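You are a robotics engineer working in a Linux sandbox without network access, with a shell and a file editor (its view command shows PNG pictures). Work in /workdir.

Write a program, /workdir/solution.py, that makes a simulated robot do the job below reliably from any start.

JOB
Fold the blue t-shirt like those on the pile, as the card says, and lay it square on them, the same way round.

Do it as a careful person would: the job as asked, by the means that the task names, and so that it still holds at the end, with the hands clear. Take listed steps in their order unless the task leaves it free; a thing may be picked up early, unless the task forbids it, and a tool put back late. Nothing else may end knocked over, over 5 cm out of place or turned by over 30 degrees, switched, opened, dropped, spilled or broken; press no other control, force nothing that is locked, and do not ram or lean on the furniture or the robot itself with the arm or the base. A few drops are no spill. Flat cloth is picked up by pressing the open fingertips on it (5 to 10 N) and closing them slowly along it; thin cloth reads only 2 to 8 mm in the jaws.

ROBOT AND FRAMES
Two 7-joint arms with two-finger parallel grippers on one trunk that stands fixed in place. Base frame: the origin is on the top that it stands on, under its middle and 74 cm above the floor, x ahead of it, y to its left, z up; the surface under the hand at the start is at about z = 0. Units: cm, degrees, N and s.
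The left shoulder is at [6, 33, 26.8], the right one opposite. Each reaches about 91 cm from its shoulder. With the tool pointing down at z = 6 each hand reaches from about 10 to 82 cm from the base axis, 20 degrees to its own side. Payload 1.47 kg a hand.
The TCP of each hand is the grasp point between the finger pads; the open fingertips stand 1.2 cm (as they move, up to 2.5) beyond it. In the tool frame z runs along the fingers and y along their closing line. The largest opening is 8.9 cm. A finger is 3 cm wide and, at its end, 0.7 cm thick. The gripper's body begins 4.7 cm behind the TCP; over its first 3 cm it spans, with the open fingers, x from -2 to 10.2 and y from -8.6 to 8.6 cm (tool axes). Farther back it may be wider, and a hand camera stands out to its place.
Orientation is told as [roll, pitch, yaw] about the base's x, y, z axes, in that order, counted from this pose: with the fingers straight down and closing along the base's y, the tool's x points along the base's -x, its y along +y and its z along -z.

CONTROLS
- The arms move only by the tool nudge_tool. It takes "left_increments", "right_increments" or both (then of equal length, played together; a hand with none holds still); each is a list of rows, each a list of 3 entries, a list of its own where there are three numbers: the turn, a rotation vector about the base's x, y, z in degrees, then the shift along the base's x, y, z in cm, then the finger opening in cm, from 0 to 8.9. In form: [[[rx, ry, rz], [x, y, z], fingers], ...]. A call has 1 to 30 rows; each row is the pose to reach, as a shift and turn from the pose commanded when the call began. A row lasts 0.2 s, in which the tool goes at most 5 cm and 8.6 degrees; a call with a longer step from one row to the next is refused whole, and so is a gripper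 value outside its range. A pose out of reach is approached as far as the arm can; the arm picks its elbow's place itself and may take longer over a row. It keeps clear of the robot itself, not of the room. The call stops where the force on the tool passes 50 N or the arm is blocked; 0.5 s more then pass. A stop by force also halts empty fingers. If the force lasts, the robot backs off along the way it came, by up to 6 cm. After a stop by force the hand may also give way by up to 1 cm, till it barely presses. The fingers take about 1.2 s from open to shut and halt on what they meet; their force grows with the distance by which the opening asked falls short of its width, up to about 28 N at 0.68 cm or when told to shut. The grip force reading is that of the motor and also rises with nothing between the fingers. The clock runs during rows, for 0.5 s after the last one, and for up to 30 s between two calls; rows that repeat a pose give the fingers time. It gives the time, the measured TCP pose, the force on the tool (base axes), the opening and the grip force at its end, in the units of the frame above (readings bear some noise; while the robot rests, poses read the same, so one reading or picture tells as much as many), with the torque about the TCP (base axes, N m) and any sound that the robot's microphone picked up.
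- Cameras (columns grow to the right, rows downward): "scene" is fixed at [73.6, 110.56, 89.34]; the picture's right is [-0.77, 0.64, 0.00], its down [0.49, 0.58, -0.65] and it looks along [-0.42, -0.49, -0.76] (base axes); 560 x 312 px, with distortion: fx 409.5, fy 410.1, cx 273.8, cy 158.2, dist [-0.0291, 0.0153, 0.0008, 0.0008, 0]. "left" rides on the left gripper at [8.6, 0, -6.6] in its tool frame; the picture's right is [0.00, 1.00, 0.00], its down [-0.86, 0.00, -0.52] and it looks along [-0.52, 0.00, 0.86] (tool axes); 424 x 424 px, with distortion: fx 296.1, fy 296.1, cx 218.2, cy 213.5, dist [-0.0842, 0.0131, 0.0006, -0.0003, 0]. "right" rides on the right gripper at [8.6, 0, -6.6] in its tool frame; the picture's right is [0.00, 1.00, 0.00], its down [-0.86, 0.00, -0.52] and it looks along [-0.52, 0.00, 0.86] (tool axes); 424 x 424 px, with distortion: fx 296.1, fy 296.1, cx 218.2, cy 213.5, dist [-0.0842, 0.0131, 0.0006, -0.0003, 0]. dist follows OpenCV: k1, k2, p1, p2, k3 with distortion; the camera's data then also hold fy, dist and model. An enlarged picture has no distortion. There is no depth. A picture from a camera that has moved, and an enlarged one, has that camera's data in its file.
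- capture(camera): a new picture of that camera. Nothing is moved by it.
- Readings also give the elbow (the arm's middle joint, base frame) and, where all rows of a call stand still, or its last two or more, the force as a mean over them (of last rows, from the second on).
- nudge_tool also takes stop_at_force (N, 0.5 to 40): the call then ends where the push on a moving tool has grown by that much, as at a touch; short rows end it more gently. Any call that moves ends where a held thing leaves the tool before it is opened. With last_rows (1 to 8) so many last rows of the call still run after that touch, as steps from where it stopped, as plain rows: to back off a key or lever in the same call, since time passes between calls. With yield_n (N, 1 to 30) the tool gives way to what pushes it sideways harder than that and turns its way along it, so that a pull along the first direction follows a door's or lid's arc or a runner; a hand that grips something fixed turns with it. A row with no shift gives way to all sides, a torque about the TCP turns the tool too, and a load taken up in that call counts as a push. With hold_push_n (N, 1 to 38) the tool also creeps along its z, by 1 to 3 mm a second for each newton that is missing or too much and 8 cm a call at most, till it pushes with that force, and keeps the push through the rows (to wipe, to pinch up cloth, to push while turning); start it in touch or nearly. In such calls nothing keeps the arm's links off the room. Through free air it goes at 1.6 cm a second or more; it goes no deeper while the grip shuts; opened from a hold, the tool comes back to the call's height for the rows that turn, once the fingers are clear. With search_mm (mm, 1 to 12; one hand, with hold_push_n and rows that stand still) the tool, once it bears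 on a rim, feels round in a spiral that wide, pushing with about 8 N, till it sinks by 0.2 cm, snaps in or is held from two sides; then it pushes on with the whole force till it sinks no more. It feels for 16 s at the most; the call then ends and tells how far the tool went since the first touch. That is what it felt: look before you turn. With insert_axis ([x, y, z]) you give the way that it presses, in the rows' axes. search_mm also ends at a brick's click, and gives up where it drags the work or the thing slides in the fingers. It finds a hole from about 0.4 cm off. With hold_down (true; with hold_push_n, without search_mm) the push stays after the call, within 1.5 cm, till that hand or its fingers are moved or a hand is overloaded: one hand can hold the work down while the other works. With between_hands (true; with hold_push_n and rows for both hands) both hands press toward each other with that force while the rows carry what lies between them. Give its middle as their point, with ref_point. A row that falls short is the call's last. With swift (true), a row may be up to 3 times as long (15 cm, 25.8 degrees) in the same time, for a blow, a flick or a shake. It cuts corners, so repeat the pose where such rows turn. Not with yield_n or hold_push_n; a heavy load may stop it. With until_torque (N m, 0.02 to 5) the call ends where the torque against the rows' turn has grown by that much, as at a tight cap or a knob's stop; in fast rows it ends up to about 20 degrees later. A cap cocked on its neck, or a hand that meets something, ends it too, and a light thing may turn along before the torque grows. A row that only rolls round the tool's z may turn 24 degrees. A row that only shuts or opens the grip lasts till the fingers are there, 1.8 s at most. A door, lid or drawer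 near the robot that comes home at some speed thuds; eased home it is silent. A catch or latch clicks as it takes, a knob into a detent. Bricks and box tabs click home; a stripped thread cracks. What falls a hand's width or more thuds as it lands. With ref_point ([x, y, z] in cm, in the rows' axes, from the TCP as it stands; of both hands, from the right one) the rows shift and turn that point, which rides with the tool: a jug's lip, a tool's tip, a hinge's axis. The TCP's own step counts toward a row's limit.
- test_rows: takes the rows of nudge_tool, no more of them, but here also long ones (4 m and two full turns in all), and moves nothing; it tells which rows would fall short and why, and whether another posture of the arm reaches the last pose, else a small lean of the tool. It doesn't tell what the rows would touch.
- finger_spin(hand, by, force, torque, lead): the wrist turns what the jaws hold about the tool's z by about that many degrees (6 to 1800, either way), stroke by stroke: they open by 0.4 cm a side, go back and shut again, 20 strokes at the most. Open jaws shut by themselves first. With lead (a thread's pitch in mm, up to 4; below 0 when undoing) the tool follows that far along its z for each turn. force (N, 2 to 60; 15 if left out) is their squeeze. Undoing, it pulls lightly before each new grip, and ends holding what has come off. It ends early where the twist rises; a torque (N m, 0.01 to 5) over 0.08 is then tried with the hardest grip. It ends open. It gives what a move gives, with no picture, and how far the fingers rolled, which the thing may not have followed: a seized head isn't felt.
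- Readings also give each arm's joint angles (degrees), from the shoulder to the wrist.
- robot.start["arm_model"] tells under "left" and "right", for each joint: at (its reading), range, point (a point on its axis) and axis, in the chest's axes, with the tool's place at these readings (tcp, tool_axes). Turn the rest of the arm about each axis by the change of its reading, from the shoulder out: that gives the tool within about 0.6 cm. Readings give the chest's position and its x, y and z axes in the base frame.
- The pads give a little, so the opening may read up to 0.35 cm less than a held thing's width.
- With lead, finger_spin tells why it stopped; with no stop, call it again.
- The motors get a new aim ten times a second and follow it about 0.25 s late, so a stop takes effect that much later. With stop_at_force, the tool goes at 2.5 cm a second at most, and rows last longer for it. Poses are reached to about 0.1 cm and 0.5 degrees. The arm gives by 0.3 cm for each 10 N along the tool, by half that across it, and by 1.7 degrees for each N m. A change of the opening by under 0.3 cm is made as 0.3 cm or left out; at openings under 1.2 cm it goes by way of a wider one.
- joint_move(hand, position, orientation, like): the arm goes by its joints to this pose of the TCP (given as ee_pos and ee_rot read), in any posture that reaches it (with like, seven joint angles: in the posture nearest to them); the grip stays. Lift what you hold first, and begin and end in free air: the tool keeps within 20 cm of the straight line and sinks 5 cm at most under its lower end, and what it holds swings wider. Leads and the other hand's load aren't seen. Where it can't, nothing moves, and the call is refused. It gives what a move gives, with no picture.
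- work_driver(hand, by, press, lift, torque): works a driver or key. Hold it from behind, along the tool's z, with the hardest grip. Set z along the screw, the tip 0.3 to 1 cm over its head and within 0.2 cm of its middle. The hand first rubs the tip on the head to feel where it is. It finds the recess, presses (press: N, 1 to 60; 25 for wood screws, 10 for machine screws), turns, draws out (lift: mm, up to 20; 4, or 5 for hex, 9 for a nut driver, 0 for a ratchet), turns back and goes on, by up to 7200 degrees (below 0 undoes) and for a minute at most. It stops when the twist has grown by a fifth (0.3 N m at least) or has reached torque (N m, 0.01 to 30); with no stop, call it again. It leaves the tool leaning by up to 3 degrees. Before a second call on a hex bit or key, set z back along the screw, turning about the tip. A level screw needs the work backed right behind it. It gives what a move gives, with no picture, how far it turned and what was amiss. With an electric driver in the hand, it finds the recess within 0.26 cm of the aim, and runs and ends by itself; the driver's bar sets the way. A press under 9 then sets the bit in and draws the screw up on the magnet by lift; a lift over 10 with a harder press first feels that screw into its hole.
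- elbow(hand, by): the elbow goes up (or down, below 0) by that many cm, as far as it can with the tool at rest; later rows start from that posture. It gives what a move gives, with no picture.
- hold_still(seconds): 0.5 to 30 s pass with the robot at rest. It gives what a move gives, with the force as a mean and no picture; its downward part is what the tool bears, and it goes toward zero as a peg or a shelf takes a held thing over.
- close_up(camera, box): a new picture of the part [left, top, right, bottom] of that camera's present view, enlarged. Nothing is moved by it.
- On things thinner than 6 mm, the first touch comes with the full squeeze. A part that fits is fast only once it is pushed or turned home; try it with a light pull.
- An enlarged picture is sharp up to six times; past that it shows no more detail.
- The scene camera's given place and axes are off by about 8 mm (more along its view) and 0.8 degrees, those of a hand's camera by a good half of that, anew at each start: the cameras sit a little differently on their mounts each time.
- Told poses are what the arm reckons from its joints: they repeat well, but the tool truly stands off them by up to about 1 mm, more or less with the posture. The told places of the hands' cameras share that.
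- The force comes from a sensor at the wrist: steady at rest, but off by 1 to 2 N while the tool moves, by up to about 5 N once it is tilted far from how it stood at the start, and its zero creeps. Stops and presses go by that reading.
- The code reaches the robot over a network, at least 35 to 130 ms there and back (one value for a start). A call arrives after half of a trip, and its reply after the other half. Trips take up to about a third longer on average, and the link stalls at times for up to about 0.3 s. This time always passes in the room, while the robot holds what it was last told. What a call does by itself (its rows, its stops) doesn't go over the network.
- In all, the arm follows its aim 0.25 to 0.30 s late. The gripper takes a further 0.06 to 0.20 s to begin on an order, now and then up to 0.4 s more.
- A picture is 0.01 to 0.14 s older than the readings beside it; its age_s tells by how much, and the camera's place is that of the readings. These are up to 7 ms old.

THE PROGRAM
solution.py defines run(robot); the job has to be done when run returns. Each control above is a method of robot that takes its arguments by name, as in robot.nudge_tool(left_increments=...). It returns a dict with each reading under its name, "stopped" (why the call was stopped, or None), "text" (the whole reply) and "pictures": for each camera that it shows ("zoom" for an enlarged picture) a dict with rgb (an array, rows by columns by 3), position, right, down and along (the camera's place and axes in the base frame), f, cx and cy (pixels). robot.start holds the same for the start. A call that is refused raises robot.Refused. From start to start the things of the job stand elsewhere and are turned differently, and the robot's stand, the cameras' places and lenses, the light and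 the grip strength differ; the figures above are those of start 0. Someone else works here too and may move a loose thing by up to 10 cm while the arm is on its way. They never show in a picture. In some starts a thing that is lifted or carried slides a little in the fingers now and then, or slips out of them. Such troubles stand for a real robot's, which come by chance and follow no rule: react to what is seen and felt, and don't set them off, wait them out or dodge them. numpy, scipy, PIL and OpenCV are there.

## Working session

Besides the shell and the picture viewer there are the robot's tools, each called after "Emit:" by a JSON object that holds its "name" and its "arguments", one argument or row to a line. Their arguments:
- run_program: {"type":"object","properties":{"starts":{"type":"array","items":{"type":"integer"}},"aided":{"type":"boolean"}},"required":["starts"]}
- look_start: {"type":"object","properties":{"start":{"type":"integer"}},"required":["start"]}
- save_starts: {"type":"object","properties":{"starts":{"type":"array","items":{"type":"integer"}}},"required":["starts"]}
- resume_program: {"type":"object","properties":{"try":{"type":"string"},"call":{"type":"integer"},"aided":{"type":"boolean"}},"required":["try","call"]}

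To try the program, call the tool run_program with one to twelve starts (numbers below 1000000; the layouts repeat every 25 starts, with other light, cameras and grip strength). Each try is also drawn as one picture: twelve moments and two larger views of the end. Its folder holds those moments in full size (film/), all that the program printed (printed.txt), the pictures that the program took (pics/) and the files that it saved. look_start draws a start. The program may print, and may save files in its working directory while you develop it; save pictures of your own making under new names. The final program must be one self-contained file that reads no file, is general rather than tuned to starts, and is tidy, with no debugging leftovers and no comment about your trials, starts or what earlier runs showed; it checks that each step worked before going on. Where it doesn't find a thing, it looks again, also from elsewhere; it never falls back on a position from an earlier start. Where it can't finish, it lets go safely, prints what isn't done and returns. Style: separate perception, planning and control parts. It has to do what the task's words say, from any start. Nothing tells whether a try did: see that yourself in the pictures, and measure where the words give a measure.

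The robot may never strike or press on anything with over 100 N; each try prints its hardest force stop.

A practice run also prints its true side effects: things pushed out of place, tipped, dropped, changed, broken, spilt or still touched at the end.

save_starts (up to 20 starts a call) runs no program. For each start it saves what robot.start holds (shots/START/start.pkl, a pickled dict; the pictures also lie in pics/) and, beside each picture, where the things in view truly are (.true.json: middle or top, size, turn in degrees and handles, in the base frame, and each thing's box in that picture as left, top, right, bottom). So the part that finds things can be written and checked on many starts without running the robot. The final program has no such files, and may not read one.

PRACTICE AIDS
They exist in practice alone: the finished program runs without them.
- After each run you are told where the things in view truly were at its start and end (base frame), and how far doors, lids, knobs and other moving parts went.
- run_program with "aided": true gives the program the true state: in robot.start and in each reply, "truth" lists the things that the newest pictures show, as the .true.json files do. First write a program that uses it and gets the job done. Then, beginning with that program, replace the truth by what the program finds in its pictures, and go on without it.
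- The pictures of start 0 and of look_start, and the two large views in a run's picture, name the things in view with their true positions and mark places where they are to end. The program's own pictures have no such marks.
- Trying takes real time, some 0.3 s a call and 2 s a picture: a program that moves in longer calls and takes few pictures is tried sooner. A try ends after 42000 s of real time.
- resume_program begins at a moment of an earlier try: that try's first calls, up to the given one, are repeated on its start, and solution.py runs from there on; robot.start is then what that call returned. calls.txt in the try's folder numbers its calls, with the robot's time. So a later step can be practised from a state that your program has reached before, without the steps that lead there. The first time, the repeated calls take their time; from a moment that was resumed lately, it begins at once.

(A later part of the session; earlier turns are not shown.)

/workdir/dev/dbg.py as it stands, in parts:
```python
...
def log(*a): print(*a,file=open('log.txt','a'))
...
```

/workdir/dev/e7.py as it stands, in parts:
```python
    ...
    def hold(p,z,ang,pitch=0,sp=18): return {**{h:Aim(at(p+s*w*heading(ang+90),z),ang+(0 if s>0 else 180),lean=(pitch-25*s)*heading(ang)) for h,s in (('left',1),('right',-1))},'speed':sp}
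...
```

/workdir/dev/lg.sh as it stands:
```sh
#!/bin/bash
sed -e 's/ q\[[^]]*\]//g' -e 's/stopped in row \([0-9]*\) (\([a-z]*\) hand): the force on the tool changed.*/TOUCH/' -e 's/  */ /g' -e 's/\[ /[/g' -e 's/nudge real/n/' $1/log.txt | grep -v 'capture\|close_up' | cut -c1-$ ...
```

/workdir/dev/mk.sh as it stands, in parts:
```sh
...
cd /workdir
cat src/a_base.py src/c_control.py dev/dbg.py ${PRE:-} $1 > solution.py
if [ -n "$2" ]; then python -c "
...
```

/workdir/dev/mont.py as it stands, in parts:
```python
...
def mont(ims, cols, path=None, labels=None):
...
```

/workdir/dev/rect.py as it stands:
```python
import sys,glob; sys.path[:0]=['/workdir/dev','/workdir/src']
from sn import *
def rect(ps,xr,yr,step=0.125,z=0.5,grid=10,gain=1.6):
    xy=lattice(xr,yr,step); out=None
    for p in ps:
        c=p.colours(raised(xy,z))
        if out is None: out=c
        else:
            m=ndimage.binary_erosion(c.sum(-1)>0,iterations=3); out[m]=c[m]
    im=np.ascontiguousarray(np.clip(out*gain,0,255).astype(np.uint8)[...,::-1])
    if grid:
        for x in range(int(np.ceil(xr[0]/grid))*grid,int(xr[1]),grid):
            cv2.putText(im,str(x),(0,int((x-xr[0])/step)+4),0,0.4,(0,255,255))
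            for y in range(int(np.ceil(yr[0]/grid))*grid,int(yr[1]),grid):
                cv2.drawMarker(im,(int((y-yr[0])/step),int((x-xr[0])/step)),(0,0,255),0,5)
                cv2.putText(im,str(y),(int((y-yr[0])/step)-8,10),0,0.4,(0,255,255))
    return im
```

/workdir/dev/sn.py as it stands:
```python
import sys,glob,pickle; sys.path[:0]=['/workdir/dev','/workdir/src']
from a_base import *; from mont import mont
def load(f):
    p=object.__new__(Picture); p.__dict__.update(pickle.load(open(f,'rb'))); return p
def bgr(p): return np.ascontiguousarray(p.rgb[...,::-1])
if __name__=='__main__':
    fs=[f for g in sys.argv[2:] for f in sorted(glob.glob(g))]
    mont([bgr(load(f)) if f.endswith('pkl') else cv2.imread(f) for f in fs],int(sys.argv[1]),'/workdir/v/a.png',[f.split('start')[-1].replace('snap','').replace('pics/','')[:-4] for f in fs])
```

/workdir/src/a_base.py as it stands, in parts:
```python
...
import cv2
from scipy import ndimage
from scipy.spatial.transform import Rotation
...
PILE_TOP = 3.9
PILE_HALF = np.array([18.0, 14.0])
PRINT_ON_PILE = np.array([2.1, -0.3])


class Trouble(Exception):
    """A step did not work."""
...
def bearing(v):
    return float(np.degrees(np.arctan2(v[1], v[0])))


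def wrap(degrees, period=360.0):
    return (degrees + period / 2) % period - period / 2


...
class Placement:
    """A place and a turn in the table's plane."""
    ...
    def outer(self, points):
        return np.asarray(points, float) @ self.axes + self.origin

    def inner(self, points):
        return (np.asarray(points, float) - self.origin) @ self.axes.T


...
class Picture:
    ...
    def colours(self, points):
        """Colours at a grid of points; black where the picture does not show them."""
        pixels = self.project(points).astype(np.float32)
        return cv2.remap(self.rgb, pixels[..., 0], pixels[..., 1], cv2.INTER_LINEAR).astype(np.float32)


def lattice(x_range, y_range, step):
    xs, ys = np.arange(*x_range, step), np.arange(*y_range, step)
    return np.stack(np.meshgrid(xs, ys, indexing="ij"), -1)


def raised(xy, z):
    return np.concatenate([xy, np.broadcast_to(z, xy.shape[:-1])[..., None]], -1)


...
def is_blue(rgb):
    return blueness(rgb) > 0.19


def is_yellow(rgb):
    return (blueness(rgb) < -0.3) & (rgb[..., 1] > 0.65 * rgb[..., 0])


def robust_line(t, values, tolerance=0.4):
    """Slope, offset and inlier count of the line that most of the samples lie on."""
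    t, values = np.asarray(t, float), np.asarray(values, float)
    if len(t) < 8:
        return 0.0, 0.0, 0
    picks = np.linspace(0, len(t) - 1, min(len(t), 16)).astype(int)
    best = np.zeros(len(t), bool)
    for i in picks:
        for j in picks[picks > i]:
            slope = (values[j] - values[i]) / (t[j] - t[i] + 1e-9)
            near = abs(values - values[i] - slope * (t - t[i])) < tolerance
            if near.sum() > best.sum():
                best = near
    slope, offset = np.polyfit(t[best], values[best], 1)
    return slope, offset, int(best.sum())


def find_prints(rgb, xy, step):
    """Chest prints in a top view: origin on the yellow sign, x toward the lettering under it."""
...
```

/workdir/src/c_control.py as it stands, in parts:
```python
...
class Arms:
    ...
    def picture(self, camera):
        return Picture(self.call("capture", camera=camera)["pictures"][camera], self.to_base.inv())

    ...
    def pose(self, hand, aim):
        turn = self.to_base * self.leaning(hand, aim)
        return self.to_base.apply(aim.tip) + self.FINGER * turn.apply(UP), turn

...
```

View /workdir/v/a.png

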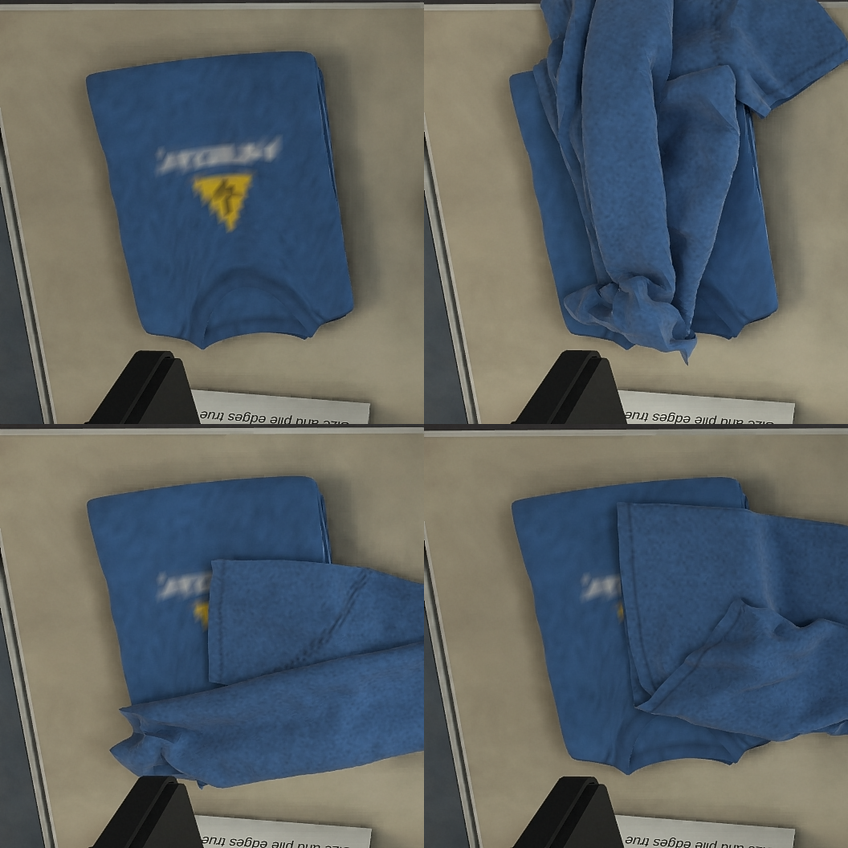

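```bash
cd /workdir && cat > dev/bb.py <<'E'
import sys; sys.path[:0]=['/workdir/dev']
from rect import *
d='runs/008_start13/'
xy=lattice((-12,36),(45,88),0.15)
G=lambda a,s: cv2.GaussianBlur(a,(0,0),s)
ref=load(d+'snap01_refz.pkl').colours(raised(xy,3.9))
ims=[]
def show(a,lo,hi): return np.clip((a-lo)/(hi-lo)*255,0,255).astype(np.uint8)
for f in ['snap05_diagz','snap09_diagz','snap13_sidez']:
    c=load(d+f+'.pkl').colours(raised(xy,3.9))
    L=np.log(c+5); R=np.log(ref+5); D=L-R
    lum=D.mean(-1)
    tex=lambda l: np.sqrt(G((G(l,0.8)-G(l,2.2))**2,3))
    ims+=[show(c[...,::-1],0,200),show(G(lum,1),-0.3,0.3),show(G(D[...,0]-D[...,1],2),-0.15,0.15),show(G(D[...,2]-D[...,1],2),-0.1,0.1),show(tex(L.mean(-1)),0,0.02)]
mont(ims,5,'v/a.png')
for s in (0,19,23,6,10,13):
    import re
    l=open(f'runs/008_start{s}/log.txt').read(); print(re.search('site.*',l).group(0))
E
python dev/bb.py
```

```text
site 0.2915878102673348 62.26449085411202 [40.4 70.4] -5.41146980825328 -12.146717208203341
site -45.26847693006814 35.532267612583496 [10.6 85.3] 0.9845791436174309 6
site 0.3829584529667862 56.605387556118394 [34.9 47.4] 4.188664806970259 -35.11311631701594
site -45.24346007728169 36.0281705728658 [14.8 56.7] 2.5847921040328785 6
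site -72.53730715233752 23.79062191945308 [-7.2 56.1] 28.225832120611393 6
site -45.5350919541797 36.771420075891314 [12.  66.5] 5.792960198257681 6
```

View /workdir/v/a.png

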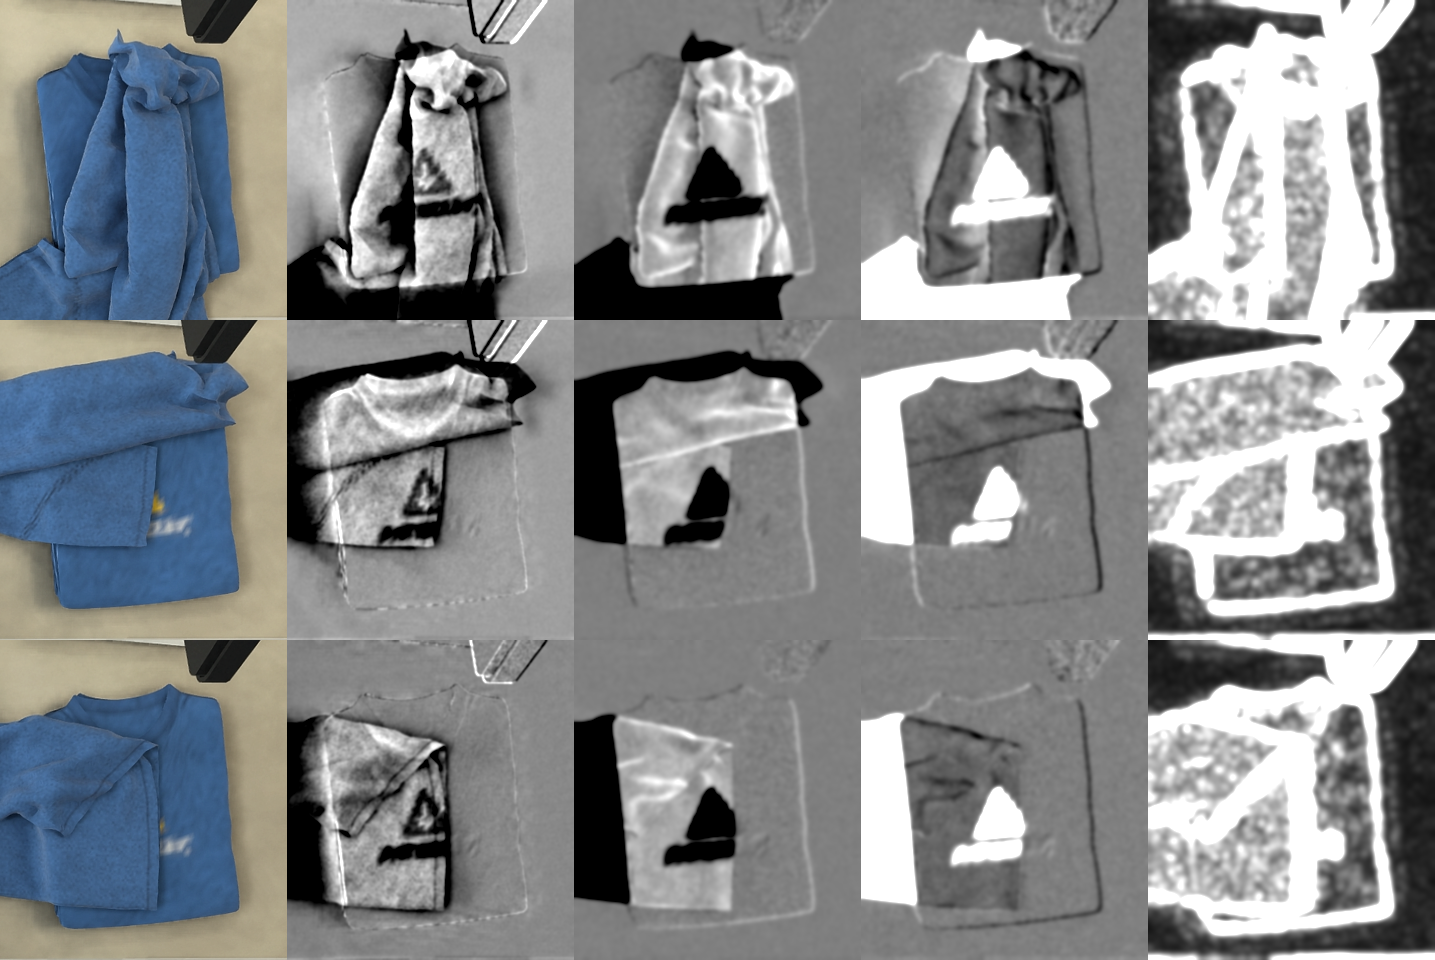

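```bash
cd /workdir && ls runs/007_start0 runs/007_start0/pics; cat > dev/bb.py <<'E'
import sys; sys.path[:0]=['/workdir/dev']
from rect import *
G=lambda a,s: cv2.GaussianBlur(a,(0,0),s)
def show(a,lo,hi): return np.clip((a-lo)/(hi-lo)*255,0,255).astype(np.uint8)
ims=[]
for f in ['008_start0/snap08_side','008_start19/snap08_side','008_start23/snap04_diag','008_start6/snap04_diag','012_start19/snap07_laidz','012_start19/snap06_laid','009_start0/snap09_flap2z','008_start13/snap12_side']:
    p=load('runs/'+f+'.pkl'); c=p.rgb.astype(np.float32); L=np.log(G(c,1.2)+5); d=L[...,0]-L[...,1]; m=np.median(d[is_blue(c)])
    ims.append(show(d-m,-0.15,0.15))
mont(ims,4,'v/a.png')
E
python dev/bb.py
```

```text
runs/007_start0:
calls.txt
film
film.png
log.txt
pics
printed.txt
solution.py

runs/007_start0/pics:
000_left.json
000_left.png
000_right.json
000_right.png
000_scene.json
000_scene.png
004_left.json
004_left.png
005_right.json
005_right.png
```

View /workdir/v/a.png

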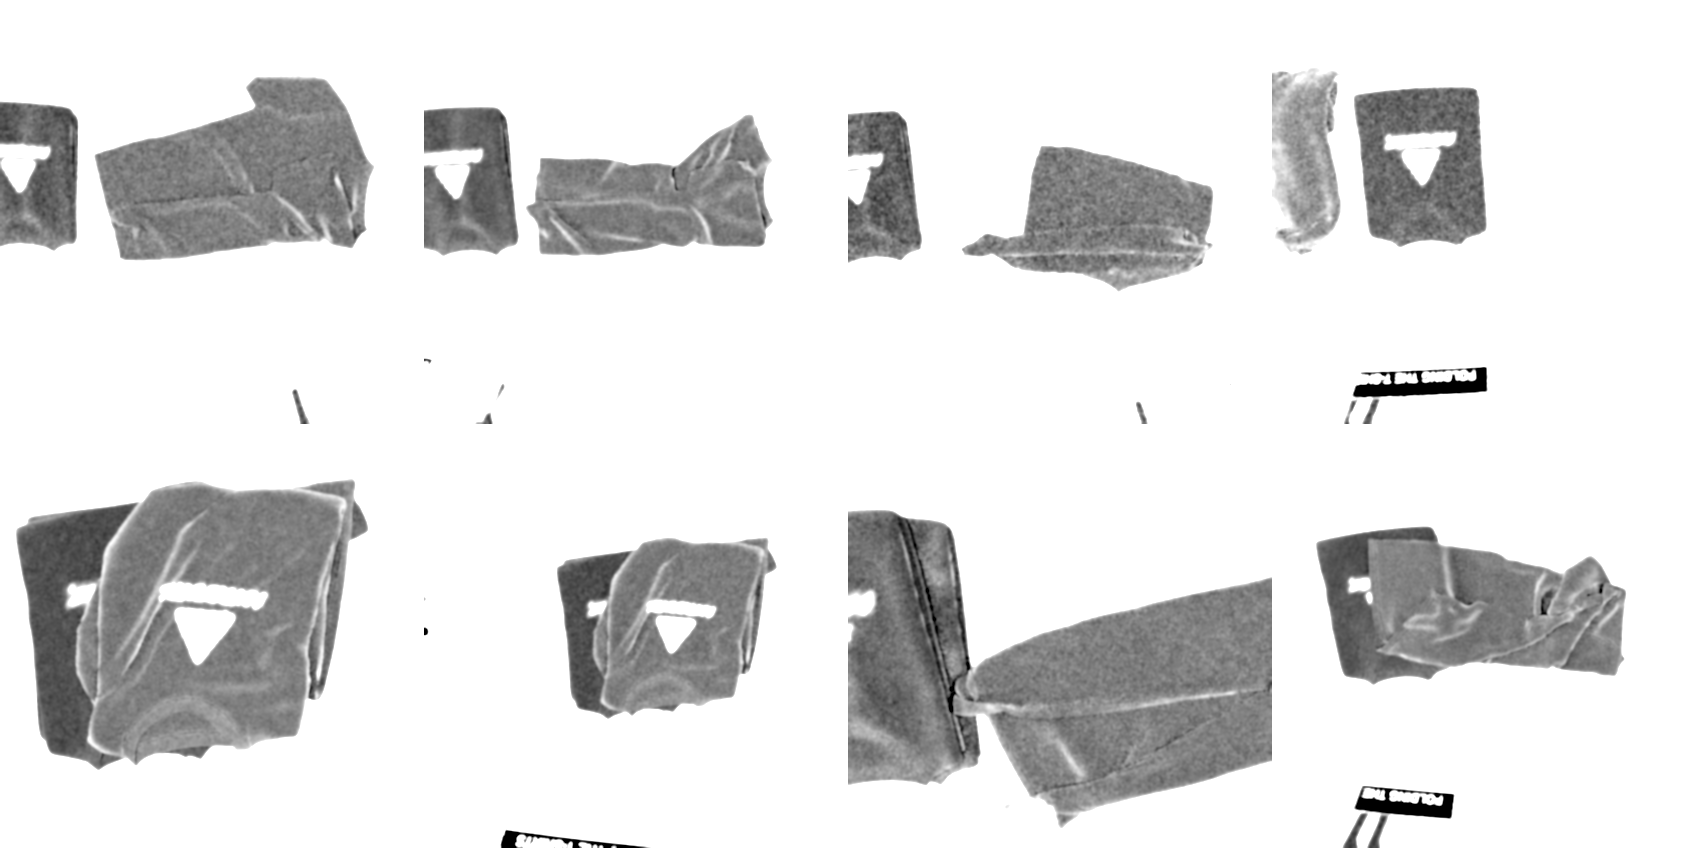

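```bash
cd /workdir
dev/lg.sh runs/012_start19 190 | head -60; dev/lg.sh runs/010_start19 190 | head -48
```

```text
Sun Jan 3 10:22:57 2027
#1 n 15 t=138.9 | l [4.8 14.2 2.2] F[-0.4 0.1 0. ] o3.52 | r [28.9 15.4 2.3] F[-0.4 0.8 -0.1] o3.45 
#2 n 62 t=140.9 | l [5.1 14.2 0.5] F[-0.1 -0.6 2.6] o3.4 TOUCH
#3 n 73 t=142.7 | r [29. 15.4 0.5] F[-0.3 -0.6 2.2] o3.45 TOUCH
#4 n 228 t=148.4 | l [5.1 14.2 0.6] F[0.6 0. 3.7] o0.48 | r [29. 15.5 0.5] F[-0.2 0.2 5.5] o0.44 
#5 n 138 t=152.4 | l [7.3 1.6 16.8] F[0.4 0. -0.8] o0.23 | r [32.4 3.7 16.9] F[-0.2 -0.2 0.5] o0.39 
TRUTH slid [5. 54.6 0.2] [20.1 54.3 2.9] [14.6 8.1 9.7] [24.6 5.9 8.4] [20.9 -1.2 17.1] open 0.45 top 18.9 {}
#7 n 58 t=154.1 | l [6.2 13.7 17. ] F[0.8 -0.2 -0.6] o0.23 | r [31.4 16.2 17. ] F[0.4 -0.6 1.2] o0.37 
#9 n 90 t=156.7 | l [3.6 30.9 17.5] F[0.4 0. -0.4] o0.23 | r [28.4 34.4 17.5] F[-0.6 -0.3 -0.4] o0.37 
#11 n 64 t=158.5 | l [1.1 46.1 18.5] F[0.5 -0.2 -0.8] o0.23 | r [26. 49.9 18.5] F[-0.6 0.3 -0.2] o0.32 
TRUTH over [5. 54.8 0.2] [20. 53.9 2.9] [21.8 48.5 1.6] [7.1 49.5 2.5] [14.6 44.6 19.1] open 0.24 top 21.1 {}
#13 n 80 t=160.9 | l [-0.2 54.5 2. ] F[1.5 0.1 0.1] o0.23 | r [24.7 58.4 2.2] F[-0.8 -0.4 1.9] o0.32 
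#15 n 86 t=164.3 | l [-0.9 59.3 14. ] F[-0.1 -0. -0.3] o2.05 | r [23.8 63.4 13.6] F[-0.6 0.2 -0.3] o2.05 
#16 n 4 t=168.7 | l [17. 42. 52.] F[-0.3 -0. -0.9] o8.88 | r [55.2 -4.1 35.1] F[0. -0.1 -0.2] o8.88 
TRUTH pack [5.1 54.8 0.2] [19.7 53.8 1.4] [21.8 48.5 0.5] [7.5 49.5 1.1] [12.4 60.8 0.2] open 0.29 top 5.1 {}
prints [(array([14.2, 45.1]), -79.27876646216382)]
#19 n 4 t=173.6 | r [16.4 34.4 2.2] F[0.2 0.2 -0.4] o8.88 
#20 n 42 t=175.7 | r [16.2 34.4 -0.4] F[0.1 0.6 1.8] o8.88 TOUCH
#21 n 132 t=179.6 | r [20. 9.9 13.9] F[0.2 0.6 -0.1] o8.88 
#22 n 3 t=183.0 | l [19. 22. 52.] F[-0. 0.4 0. ] o8.88 | r [55.1 -3.9 35. ] F[0.1 0.3 -0.2] o8.88 
TRUTH towed [5. 28.8 0.2] [19.5 30.8 1.5] [22.5 26. 0.5] [8.4 24.1 1.1] [11. 36.1 0.2] open 0.29 top 5.0 {}
prints [(array([16.1, 20.9]), -67.61767551755378)]
side left -2.0753153108325244 13.61167247386761 0.8723404255319149
side right -0.325540698659301 13.98352272727274 0.6808510638297872
#25 n 3 t=187.1 | l [23.2 35. 20. ] F[-0.1 -0.1 -0.2] o5.59 
#26 n 21 t=191.5 | l [23.1 35. 2.1] F[0.3 -0.3 0.4] o5.59 | r [0.8 25.7 2.2] F[0.1 0.8 0.9] o5.63 
#27 n 60 t=193.1 | l [23.2 35. 0.8] F[-0.1 0.1 2.2] o5.63 TOUCH
#28 n 51 t=194.4 | r [0.7 25.8 1.4] F[0. -0.1 3.7] o5.63 TOUCH
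#29 n 131 t=197.0 | l [23.1 34.9 1. ] F[-3.7 -1.4 7.1] o0.76 | r [1.2 26.1 1.6] F[4.3 2.5 7. ] o0.71 
#31 n 204 t=202.5 | l [26.7 61.9 36.7] F[0.4 -5.2 -0.5] o0.64 | r [29.1 37.8 36.6] F[-0.9 5.9 -0.7] o0.69 
TRUTH hang [26. 38.7 29.2] [26.8 32.6 0.2] [22.9 61.8 19.8] [30.8 42.3 31.3] [22.8 51.3 35.5] open 0.12 top 38.8 {}
#33 n 113 t=206.1 | l [26.8 88.4 31.1] F[0.2 -4.2 0.3] o0.64 | r [29.8 64.2 30.9] F[-0.6 4.4 0.2] o0.69 
TRUTH touch [26.2 66.2 23.4] [28.5 54.3 0.2] [23. 88.4 14.3] [31.4 69.4 25.5] [23.4 78. 29. ] open 0.13 top 33.1 {}
#35 n 120 t=209.7 | l [4.8 87.6 13. ] F[0.4 -4. -0.2] o0.64 | r [8.1 63.5 13.1] F[-0.2 4.5 2.2] o0.64 
#38 n 48 t=211.4 | l [2. 87.2 5.7] F[0.4 -4. 0.4] o0.64 | r [5. 63.3 5.7] F[-0.3 3.7 2. ] o0.64 
#41 n 48 t=213.6 | l [2.1 87.2 5.6] F[0.1 0.1 0.3] o3.04 | r [4.8 62.9 5.6] F[-0.1 0.1 1.4] o2.97 
#42 n 46 t=216.8 | l [1.4 92.1 18. ] F[-0.1 0.1 0.1] o3.04 | r [5.6 58.2 17.8] F[0.1 0.6 0.8] o2.97 
#43 n 5 t=222.8 | l [11.9 76. 52. ] F[-0. 0.1 0.1] o8.88 | r [55.2 -4. 35. ] F[-0.4 -0.1 -0.2] o8.88 
TRUTH laid [3.9 66.7 0.2] [27.1 55.4 0.2] [10. 87.9 4. ] [8.5 68.3 0.8] [-2.5 77.1 4.1] open 0.32 top 7.7 {}
prints [(array([13.2, 76.9]), -4.966210629075536)]
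#47 n 27 t=226.7 | l [13.3 89.8 6.2] F[-0.1 -0.1 0. ] o4.0 
#48 n 49 t=228.4 | l [13.3 89.8 5. ] F[-0.6 -0.3 2.2] o4.0 TOUCH
#49 n 195 t=234.2 | l [13.4 89.6 4.8] F[-0.6 -0.8 4. ] o0.37 
#50 n 115 t=237.0 | l [11.4 99.6 5.9] F[-0.5 -0.9 0.5] o0.28 
#51 n 48 t=239.2 | l [11.5 99.5 17.8] F[-0.4 0.7 0.5] o3.47 
#52 n 3 t=242.3 | l [11.9 80.1 52. ] F[-0.1 0.4 0. ] o8.88 
TRUTH end [4.3 66.4 0.2] [28.5 58.5 0.2] [9. 95. 4.] [8.6 68.6 0.6] [-2.9 79.5 4.1] open 0.34 top 8.9 {}
prints []
read # notes
- sim ~10x s /workdir/runs/010_start19 Sun Jan 3 09:34:12 2027
#1 n 24 t=73.9 | l [-0.8 65.8 20.1] F[-0.1 -0.4 -0.6] o0.44 | r [19.4 45.8 30.3] F[-0.1 -0.2 -0.4] o0.44 
#2 n 65 t=80.3 | l [42.5 70. 26.1] F[0.4 -1.8 0.4] o0.44 | r [42.5 19. 37. ] F[-0.2 1.8 -1.1] o0.39 
#3 n 13 t=81.5 | l [42.6 70.5 25.8] F[-0.1 -1.8 -0.3] o0.44 TOUCH
TRUTH hang [42.4 71.9 26.3] [43.2 69.6 -16.2] [43.8 29.8 -30.6] [42.7 19.5 36.8] [43.6 13.6 1.6] open 0.11 top 37.7 {}
#5 n 55 t=86.6 | l [-5.1 69.8 8.1] F[0.6 -1.1 0.3] o0.44 | r [-6.1 19. 21. ] F[0.6 1.7 -0.9] o0.39 
TRUTH drag [-5.1 71.3 8.4] [30.8 73.3 0.6] [38.6 25.8 -12.9] [-6. 19.3 20.9] [16.4 10.2 0.2] open 0.73 top 21.9 {}
frame [16.6 9. ] 7.472731694247074
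#9 n 31 t=89.4 | l [1.3 71.1 3.2] F[-9. -5.5 25.6] o0.44 | r [20.9 22.6 2.5] F[-0.3 1. 0.1] o0.39 
#10 n 13 t=90.8 | l [1.7 70. 12.7] F[0.2 -0.1 -0.6] o3.52 | r [20.8 22.6 14.5] F[-0.4 0.2 0.4] o3.47 
#11 n 3 t=95.2 | l [15.5 42.1 58.1] F[-0.2 -0.1 -0.2] o8.83 | r [55.2 -3.9 35. ] F[0.4 -0.4 0. ] o8.88 
TRUTH flap1 [0.7 71.2 4.5] [31.3 73.7 0.2] [38.6 25.8 -13.1] [22. 23.1 1.9] [16.4 10.3 0.2] open 0.64 top 6.1 {}
frame [16.6 9.1] 6.986321409169392
#15 n 2 t=99.3 | r [33.6 26.6 2.2] F[-0.2 -0.1 0. ] o4.97 
#16 n 10 t=101.2 | r [33.5 26.8 0.1] F[0.1 -0.4 1.2] o4.99 TOUCH
#17 n 31 t=103.9 | r [33.6 26.9 0.3] F[-0.1 -0.5 6. ] o0.37 
#18 n 24 t=106.1 | r [15.4 26.5 4.7] F[0.1 0. 0.1] o0.37 
#19 n 13 t=108.2 | r [15.3 26.6 17. ] F[0.1 -0.1 0.2] o3.45 
#20 n 2 t=111.6 | l [15.5 42. 58. ] F[-0.1 0.4 0. ] o8.83 | r [55.3 -3.9 35. ] F[-0.1 0.1 -0.4] o8.88 
TRUTH pre [0.8 70.3 4.1] [33.3 69. 0.2] [31.8 28.9 2.4] [18. 24.4 2.3] [17.7 11.3 0.2] open 0.5 top 6.5 {}
#24 n 6 t=115.7 | l [32.1 67.6 2.1] F[0.1 -0.2 0. ] o3.52 | r [32.5 27.7 2.2] F[-0.3 -0. 0. ] o3.45 
#25 n 16 t=117.6 | r [32.7 27.8 0.4] F[0.2 0.8 2.7] o3.45 TOUCH
#26 n 19 t=119.5 | l [32. 67.7 0.3] F[-0.3 0.3 1.5] o3.52 TOUCH
#27 n 142 t=125.3 | l [32. 67.7 0.2] F[-0.5 -0.1 3.8] o0.48 | r [32.6 27.9 0.4] F[-0.7 0.6 3. ] o0.16 
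#28 n 53 t=129.4 | l [17.4 73.5 4.1] F[12.3 -2.5 26.7] o0.39 | r [9.6 21.3 2.9] F[0.4 0.3 -0.2] o0.12 
#30 n 14 t=130.9 | l [15.7 73.2 13.8] F[0. -0.4 -0.4] o3.47 | r [9.5 21.4 15. ] F[-0.3 -0. -0.4] o3.52 
#31 n 4 t=134.2 | l [15.6 42. 58. ] F[0.6 0.4 -1. ] o8.88 | r [55.2 -4.1 35. ] F[0.1 -0.4 -0.3] o8.83 
TRUTH flap2 [1.8 70.9 4.2] [16.8 72.5 4.8] [10.2 22.8 1.1] [21.1 23.4 1.4] [17.1 10.8 0.2] open 0.5 top 5.4 {}
#35 n 4 t=139.0 | l [3.9 13.6 2.2] F[-0.7 -0. 0.3] o6.12 | r [27.6 16.7 2.2] F[-0.4 0.8 0. ] o6.07 
#36 n 16 t=141.1 | l [4. 13.7 0.1] F[0.5 0.2 2.9] o6.0 TOUCH
#37 n 15 t=143.0 | r [27.8 16.7 0.2] F[-0.1 -0. 2.6] o6.0 TOUCH
#38 n 36 t=146.2 | l [4.2 13.5 0.4] F[-0.4 1.8 13.6] o0.55 | r [27.8 16.9 0.5] F[-0.6 0.5 10.3] o0.81 
#39 n 40 t=149.5 | l [3.5 15.7 28.5] F[0.7 0.3 -0.3] o0.44 | r [27.5 18.2 28.4] F[-0.8 0.1 -0.3] o0.69 
#42 n 27 t=152.0 | l [1.7 31.5 21.9] F[0.5 0.4 -0.5] o0.44 | r [25.6 34.4 22.2] F[-0.4 0.2 -0.2] o0.69 
#44 n 29 t=154.3 | l [-0.2 47.4 4. ] F[0.5 -0.2 0.1] o0.44 | r [23.6 50.2 4. ] F[-0.5 -0.1 -0.3] o0.69 
#46 n 17 t=155.9 | l [-0.6 50.4 14.1] F[0.4 0.1 -0.4] o4.99 | r [23.3 53.3 14. ] F[0.2 -0.2 0. ] o4.99 
#47 n 11 t=160.5 | l [15.6 42.1 58. ] F[-0.2 0.1 -0.3] o8.88 | r [55.1 -3.9 34.8] F[0.1 -0.4 0.2] o8.88 
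TRUTH pack [4.9 59.1 0.2] [20.1 57.5 3. ] [11.1 44.7 0.5] [3.6 42.2 1.9] [13.6 48.5 1.7] open 0.27 top 8.1 {}
#51 n 6 t=166.3 | l [26.3 37.5 2.3] F[0.7 -0.3 0.3] o6.0 
#52 n 20 t=168.0 | l [26.1 37.6 0.5] F[-0.2 -0.1 2.7] o6.05 TOUCH
#53 n 52 t=171.3 | l [26.3 37.7 0.9] F[-1.1 1.8 10.1] o1.2 
#54 n 38 t=173.5 | l [37. 37.3 2. ] F[-1. -0.4 -0.8] o1.13 
#56 n 22 t=175.7 | l [37.3 37.5 14.4] F[0.1 0.1 -0.2] o3.52 
#57 n 6 t=179.5 | l [15.5 42. 58. ] F[-0.4 -0. -0.5] o8.88 | r [55.2 -4.1 35. ] F[0.1 0.1 0.2] o8.88 
TRUTH drag1 [14.1 55.7 0.2] [29.9 56. 3.1] [22.1 42.1 0.8] [14.4 39. 1.9] [23.4 48.5 3. ] open 0.27 top 7.6 {}
#61 n 9 t=184.1 | l [35. 47.6 2.5] F[0. -0.3 -0.5] o6.0 
#62 n 19 t=185.9 | l [35.1 47.7 0.4] F[-0. 0.3 2. ] o6.0 TOUCH
```

```bash
cd /workdir && ls runs/010_start19/pics | grep png | head -12 | tr '\n' ' '; ls runs/009_start0/pics | grep png | head -12| tr '\n' ' '; python - <<'E'
import sys; sys.path[:0]=['/workdir/dev']
from rect import *
ims=[]
for d in ('runs/010_start19','runs/009_start0'):
    fs=sorted(glob.glob(d+'/pics/*scene.png')); print(fs)
E
```

```text
048_scene.png 051_scene.png 052_left.png 053_right.png 058_left.png 059_zoom.png 060_zoom.png 069_left.png 070_zoom.png 071_zoom.png 079_scene.png 082_left.png 054_scene.png 057_scene.png 058_left.png 059_right.png 064_left.png 065_zoom.png 066_zoom.png 075_left.png 076_zoom.png 077_zoom.png 085_scene.png 088_left.png ['runs/010_start19/pics/048_scene.png', 'runs/010_start19/pics/051_scene.png', 'runs/010_start19/pics/079_scene.png', 'runs/010_start19/pics/092_scene.png', 'runs/010_start19/pics/095_scene.png', 'runs/010_start19/pics/097_scene.png', 'runs/010_start19/pics/108_scene.png', 'runs/010_start19/pics/119_scene.png']
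['runs/009_start0/pics/054_scene.png', 'runs/009_start0/pics/057_scene.png', 'runs/009_start0/pics/085_scene.png', 'runs/009_start0/pics/098_scene.png', 'runs/009_start0/pics/101_scene.png', 'runs/009_start0/pics/103_scene.png', 'runs/009_start0/pics/114_scene.png', 'runs/009_start0/pics/125_scene.png']
```

```bash
cd /workdir && python dev/sn.py 3 runs/010_start19/pics/051_scene.png runs/010_start19/pics/053_right.png runs/010_start19/pics/052_left.png runs/009_start0/pics/057_scene.png runs/009_start0/pics/059_right.png runs/009_start0/pics/054_scene.png
```

```text
(no output)
```

View /workdir/v/a.png

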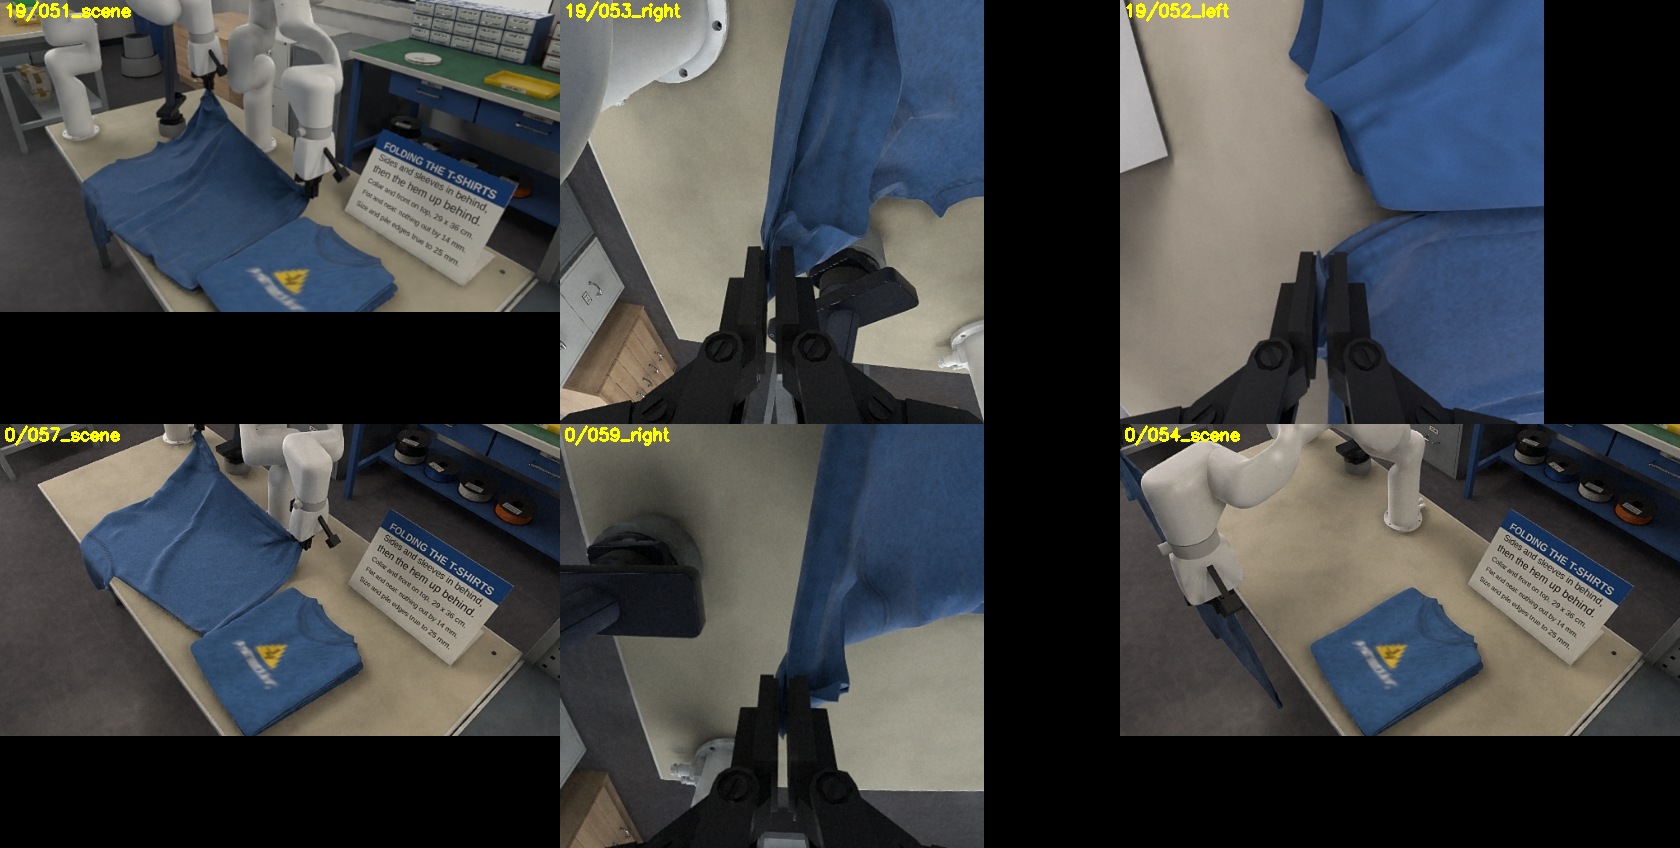

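```bash
cd /workdir && git mv 2>/dev/null; mv src/c_control.py src/d_control.py && python - <<'E'
import re
s=open('src/a_base.py').read()
s=s.replace('''PILE_HALF = np.array([18.0, 14.0])
PRINT_ON_PILE = np.array([2.1, -0.3])
''','''PILE_HALF = np.array([18.3, 14.3])
PRINT_ON_PILE = np.array([2.1, -0.3])

# The open shirt: x across it from its middle line, y from the collar to the hem.
SLEEVE_TIP = np.array([35.5, 14.5])
HEM_CORNER = np.array([21.3, 63.0])
SHOULDER_LINE = np.array([[0, 2.0], [7.6, 0.3], [9.0, 1.5], [13.7, 3.3], [19.0, 5.5], SLEEVE_TIP])
SIDE_SEAM = np.array([[23.0, 27.0], HEM_CORNER])
FOLD_HALF = 14.0
''')
s=s.replace('''def robust_line(t, values, tolerance=0.4):''','''def robust_line(t, values, tolerance=0.4, steepest=0.3):''')
s=s.replace('''            if near.sum() > best.sum():
                best = near
''','''            if abs(slope) < steepest and near.sum() > best.sum():
                best = near
    if best.sum() < 4:
        return 0.0, 0.0, 0
''')
open('src/a_base.py','w').write(s)
E
cat > src/b_sight.py <<'E'


def blurred(image, sigma):
    return cv2.GaussianBlur(image.astype(np.float32), (0, 0), sigma)


def disc(radius):
    return cv2.getStructuringElement(cv2.MORPH_ELLIPSE, (2 * radius + 1, 2 * radius + 1))


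class TopView:
    """What a picture shows of the table and the pile, as seen from straight above."""

    STEP = 0.25
    TINT_GAP = 0.03

    def __init__(self, picture, site, thickness=0.5):
        self.xy = lattice((site.edge - 52, site.edge + 2), (-60, site.pile.origin[1] + 30), self.STEP)
        self.rgb = picture.colours(raised(self.xy, site.height(self.xy) + thickness))
        self.blue = is_blue(blurred(self.rgb, 0.7))
        self.on_pile = site.pile_gap(self.xy) < 1.0
        core = ndimage.binary_erosion(self.blue, iterations=3)
        tint = np.log((self.rgb[..., 0] + 5) / (self.rgb[..., 1] + 5))
        self.tint = blurred(tint * core, 2.0) / (blurred(core, 2.0) + 1e-6)

    def shirt(self, bare):
        """The loose shirt. It is a little greyer than the pile, which the view 'bare' shows uncovered."""
        pile = bare.on_pile & bare.blue
        level = np.median(bare.tint[pile]) if pile.sum() > 200 else -np.inf
        limit = np.where(pile, np.clip(bare.tint, level - 0.01, level + 0.04), level) + self.TINT_GAP
        loose = ndimage.binary_opening((self.blue & (self.tint > limit)), disc(2))
        labels, count = ndimage.label(ndimage.binary_closing(loose, disc(2)))
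        sizes = np.bincount(labels.ravel())[1:]
        if count == 0 or sizes.max() * self.STEP ** 2 < 100:
            raise Trouble("the shirt is not in view")
        return Outline(self, ndimage.binary_fill_holes(labels == 1 + sizes.argmax()))

    def yellow_near(self, point, radius):
        near = np.linalg.norm(self.xy - point, axis=-1) < radius
        return (is_yellow(self.rgb) & near).sum() * self.STEP ** 2


class Outline:
    """The shape of the shirt on the table."""

    def __init__(self, view, mask):
        self.view, self.mask = view, mask
        self.points = view.xy[mask]
        self.depths = view.STEP * (ndimage.distance_transform_edt(mask) - ndimage.distance_transform_edt(~mask))

    def depth(self, points):
        """How far points lie inside the outline; below zero outside."""
        index = (np.asarray(points, float) - self.view.xy[0, 0]) / self.view.STEP
        return ndimage.map_coordinates(self.depths, np.moveaxis(index, -1, 0), order=1, mode="nearest")

    def corners(self, radius=4.5):
        """Points of the outline that stick out."""
        contours = cv2.findContours(self.mask.astype(np.uint8), cv2.RETR_EXTERNAL, cv2.CHAIN_APPROX_NONE)[0]
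        columns, rows = max(contours, key=len)[:, 0].T
        window = disc(int(radius / self.view.STEP)).astype(np.float32)
        fills = cv2.filter2D(self.mask.astype(np.float32), -1, window / window.sum(),
                             borderType=cv2.BORDER_CONSTANT)[rows, columns]
        found = []
        for index in np.argsort(fills):
            point = self.view.xy[rows[index], columns[index]]
            if found and fills[index] > 0.42:
                break
            if all(np.linalg.norm(point - other.origin) > radius for other in found):
                behind = self.points[np.linalg.norm(self.points - point, axis=1) < radius].mean(0)
                found.append(Corner(point, bearing(point - behind), 360 * fills[index]))
        return found

    def reach(self, frame, outward, span):
        """For lines side by side, how far the shirt reaches from the frame's origin in that direction."""
        grid = lattice((-10, 75), span, 0.25)
        inside = self.depth(Placement(frame.origin, frame.angle + outward).outer(grid)) > 0
        return grid[0, :, 1], np.where(inside, grid[..., 0], grid[0, 0, 0]).max(0)

    def side(self, frame, outward, span):
        """The straight side in that direction: origin on it, x pointing away from the shirt."""
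        slope, offset, count = robust_line(*self.reach(frame, outward, span), tolerance=0.8)
        if count == 0:
            raise Trouble("the shirt has no straight side there")
        looking = Placement(frame.origin, frame.angle + outward)
        return Placement(looking.outer([offset, 0]), looking.angle - np.degrees(np.arctan(slope)))


class Corner(Placement):
    """A corner of the shirt's outline, with x pointing outward; its width is an angle."""

    def __init__(self, origin, angle, width):
        super().__init__(origin, angle)
        self.width = width


def along(line, spacing=1.0):
    lengths = np.concatenate([[0], np.cumsum(np.linalg.norm(np.diff(line, axis=0), axis=1))])
    steps = np.arange(0, lengths[-1], spacing)
    return np.stack([np.interp(steps, lengths, line[:, 0]), np.interp(steps, lengths, line[:, 1])], -1)


def fit_open_shirt(outline, guess, edge):
    """Place of the spread shirt by its shoulders and outer side, and by how much it misses that shape."""
    seam = along(SIDE_SEAM)
    marks = np.concatenate([along(SHOULDER_LINE[:4])[:-3] * [-1, 1], along(SHOULDER_LINE), seam[5:-3]])

    def misses(pose):
        points = Placement(pose[:2], pose[2]).outer(marks)
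        return outline.depth(points) * np.clip((edge - 1.5 - points[:, 0]) / 2, 0, 1)

    first = np.array([*guess.origin, guess.angle])
    fit = optimize.least_squares(lambda pose: np.append(misses(pose), 0.15 * (pose - first)), first,
                                 loss="soft_l1", diff_step=1e-3).x
    return Placement(fit[:2], fit[2]), float(abs(ndimage.median_filter(misses(fit), 5)).max())


def fit_strip(outline, guess):
    """The shirt with its inner side folded in: origin at the collar, on the middle line of the finished fold."""
    fold = outline.side(guess, 180, (-56, -9))
    strip = Placement(fold.outer([-FOLD_HALF, 0]), wrap(fold.angle - 180))
    collar = np.percentile(outline.reach(strip, -90, (-10, 10))[1], 92)
    return Placement(strip.outer([0, -collar]), strip.angle)


class Parcel(Placement):
    """The folded shirt: origin in its middle, x from the collar to the fold."""

    def __init__(self, outline, rough_angle):
        rough = Placement(outline.points.mean(0), rough_angle)
        turns = [outline.side(rough, outward, (-9, 9)).angle - outward for outward in (0, 90, -90)]
        frame = Placement(rough.origin, np.mean(turns))
        low, high = np.percentile(frame.inner(outline.points), [0.2, 99.8], axis=0)
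        super().__init__(frame.outer((low + high) / 2), frame.angle)
        self.size = high - low
        self.outline = outline


def find_parcel(outline):
    view = outline.view
    marks = [mark for mark in find_prints(view.rgb, view.xy, view.STEP) if outline.depth([mark.origin])[0] > 5]
    if not marks:
        raise Trouble("the folded shirt does not show its front")
    return Parcel(outline, marks[0].angle)
E
sed -i 's/^from scipy import ndimage$/from scipy import ndimage, optimize/' src/a_base.py
python - <<'E'
import pickle,json
s=pickle.load(open('/workdir/shots/1/start.pkl','rb'))
print(json.dumps(s['arm_model']['left'],default=lambda o:o.tolist()))
E
cat dev/lay25.py; for s in 3 8 ; do cat runs/007_start$s/log.txt | cut -c1-200; done
```

```text
{"at": [83.19, -55.28, -55.95, 126.12, -42.96, 92.07, -138.83], "range": [[-175.0, 175.0], [-116.0, 118.0], [-175.0, 175.0], [-3.0, 181.0], [-175.0, 175.0], [-95.0, 178.0], [-175.0, 175.0]], "point": [[6.0, 33.0, 0.0], [6.0, 33.0, 0.0], [3.14, 56.91, 16.69], [7.66, 55.77, 19.11], [36.76, 37.36, 26.01], [36.76, 37.36, 26.01], [42.48, 32.36, 16.3]], "axis": [[0.0, 0.0, -1.0], [0.9929, 0.1186, 0.0], [0.0975, -0.8162, -0.5695], [0.5, 0.5349, -0.6811], [-0.7526, 0.6576, -0.036], [0.658, 0.753, -0.0001], [0.0002, -0.0001, 1.0]], "slides": [false, false, false, false, false, false, false], "tcp": [42.48, 32.36, 1.32], "tool_axes": [[-1.0, -0.0003, 0.0002], [-0.0003, 1.0, 0.0001], [-0.0002, 0.0001, -1.0]]}
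import glob,json,pickle,sys,numpy as np
sys.path[:0]=['/workdir/src']
from a_base import *
def layouts():
    out=[]
    for s in range(25):
        th=[]
        for f in glob.glob(f'/workdir/shots/{s}/**/*.true.json',recursive=True):
            T=json.load(open(f)); th+=T if isinstance(T,list) else T['things']
        st=pickle.load(open(f'/workdir/shots/{s}/start.pkl','rb'))
        if not any(t['name'].startswith('folded') for t in th):
            print(s,'card only',Placement([0,0],-45).inner([t for t in th if 'card' in t['name']][0]['centre'][:2])); continue
        top=max([t for t in th if t['name'].startswith('folded')],key=lambda t:t['centre'][2])
        card=[t for t in th if 'card' in t['name']]
        heap=[t for t in th if t['name']=='blue t-shirt'][0]
        ang=0 if s in(0,11,15,23) else -45
        F=Placement([0,0],ang)
        sh={h:F.inner((np.array(st['chest position'])+st['arm_model'][h]['point'][0])[:2]) for h in HANDS}
        out.append(dict(s=s,ang=ang,pile=Placement(F.inner(top['centre'][:2]),wrap(top['yaw']-90-ang,180)),sh=sh,size=top['size'],card=F.inner(card[0]['centre'][:2]) if card else None,cs=card[0].get('size') if card else None,heap=F.inner(heap['centre'][:2])))
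    return out
if __name__=='__main__':
    np.set_printoptions(precision=0,suppress=True)
    for L in sorted(layouts(),key=lambda L:(L['ang'],L['pile'].origin[1])):
        p=L['pile']; d=lambda h,q: int(np.linalg.norm(p.outer(q)-L['sh'][h]))
        print(L['s'],L['ang'],p.origin,round(p.angle),'R collar',d('right',[-8,-12.5]),'fold',d('right',[16,-12.5]),'farfold',d('right',[16,12.5]),'| L',d('left',[-8,12.5]),d('left',[16,12.5]),d('left',[-8,-12.5]),'card',L['card'],L['cs'],'heap',L['heap'],L['size'])
#1 joint_move real 1.9 clock 3.6 stop None pics [] | l [40.59, 39.31, 36.8] [0.0, 0.0, 0.0] F[0.2, 0.0, -0.2] o8.89 | r [30.02, -7.99, 49.94] [-0.3, 30.8, -134.9] F[-0.1, 0.8, -0.3] o8.89
#2 joint_move real 2.2 clock 7.4 stop None pics [] | l [36.0, 39.95, 59.99] [-0.1, 31.0, -164.8] F[0.0, 0.0, -0.1] o8.89 | r [30.03, -7.97, 49.95] [-0.2, 30.8, -134.8] F[-0.3, 0.7, 0.1] o8.89
#3 capture real 0.6 clock 7.4 stop None pics ['left']
#4 capture real 0.4 clock 7.4 stop None pics ['right']
#1 joint_move real 2.1 clock 3.6 stop None pics [] | l [36.6, 28.31, 34.21] [0.0, 0.0, 0.0] F[-0.1, -0.1, 0.2] o8.87 | r [29.97, -8.03, 50.01] [0.0, 31.0, -135.1] F[-0.1, -0.1, -0.1] o8.87
#2 joint_move real 2.4 clock 7.5 stop None pics [] | l [36.02, 39.96, 59.99] [0.1, 30.9, -164.8] F[0.2, -0.1, -0.1] o8.87 | r [29.98, -8.04, 50.01] [0.0, 31.0, -135.0] F[-0.1, -0.3, 0.0] o8.87
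#3 capture real 0.6 clock 7.5 stop None pics ['left']
#4 capture real 0.4 clock 7.5 stop None pics ['right']
```

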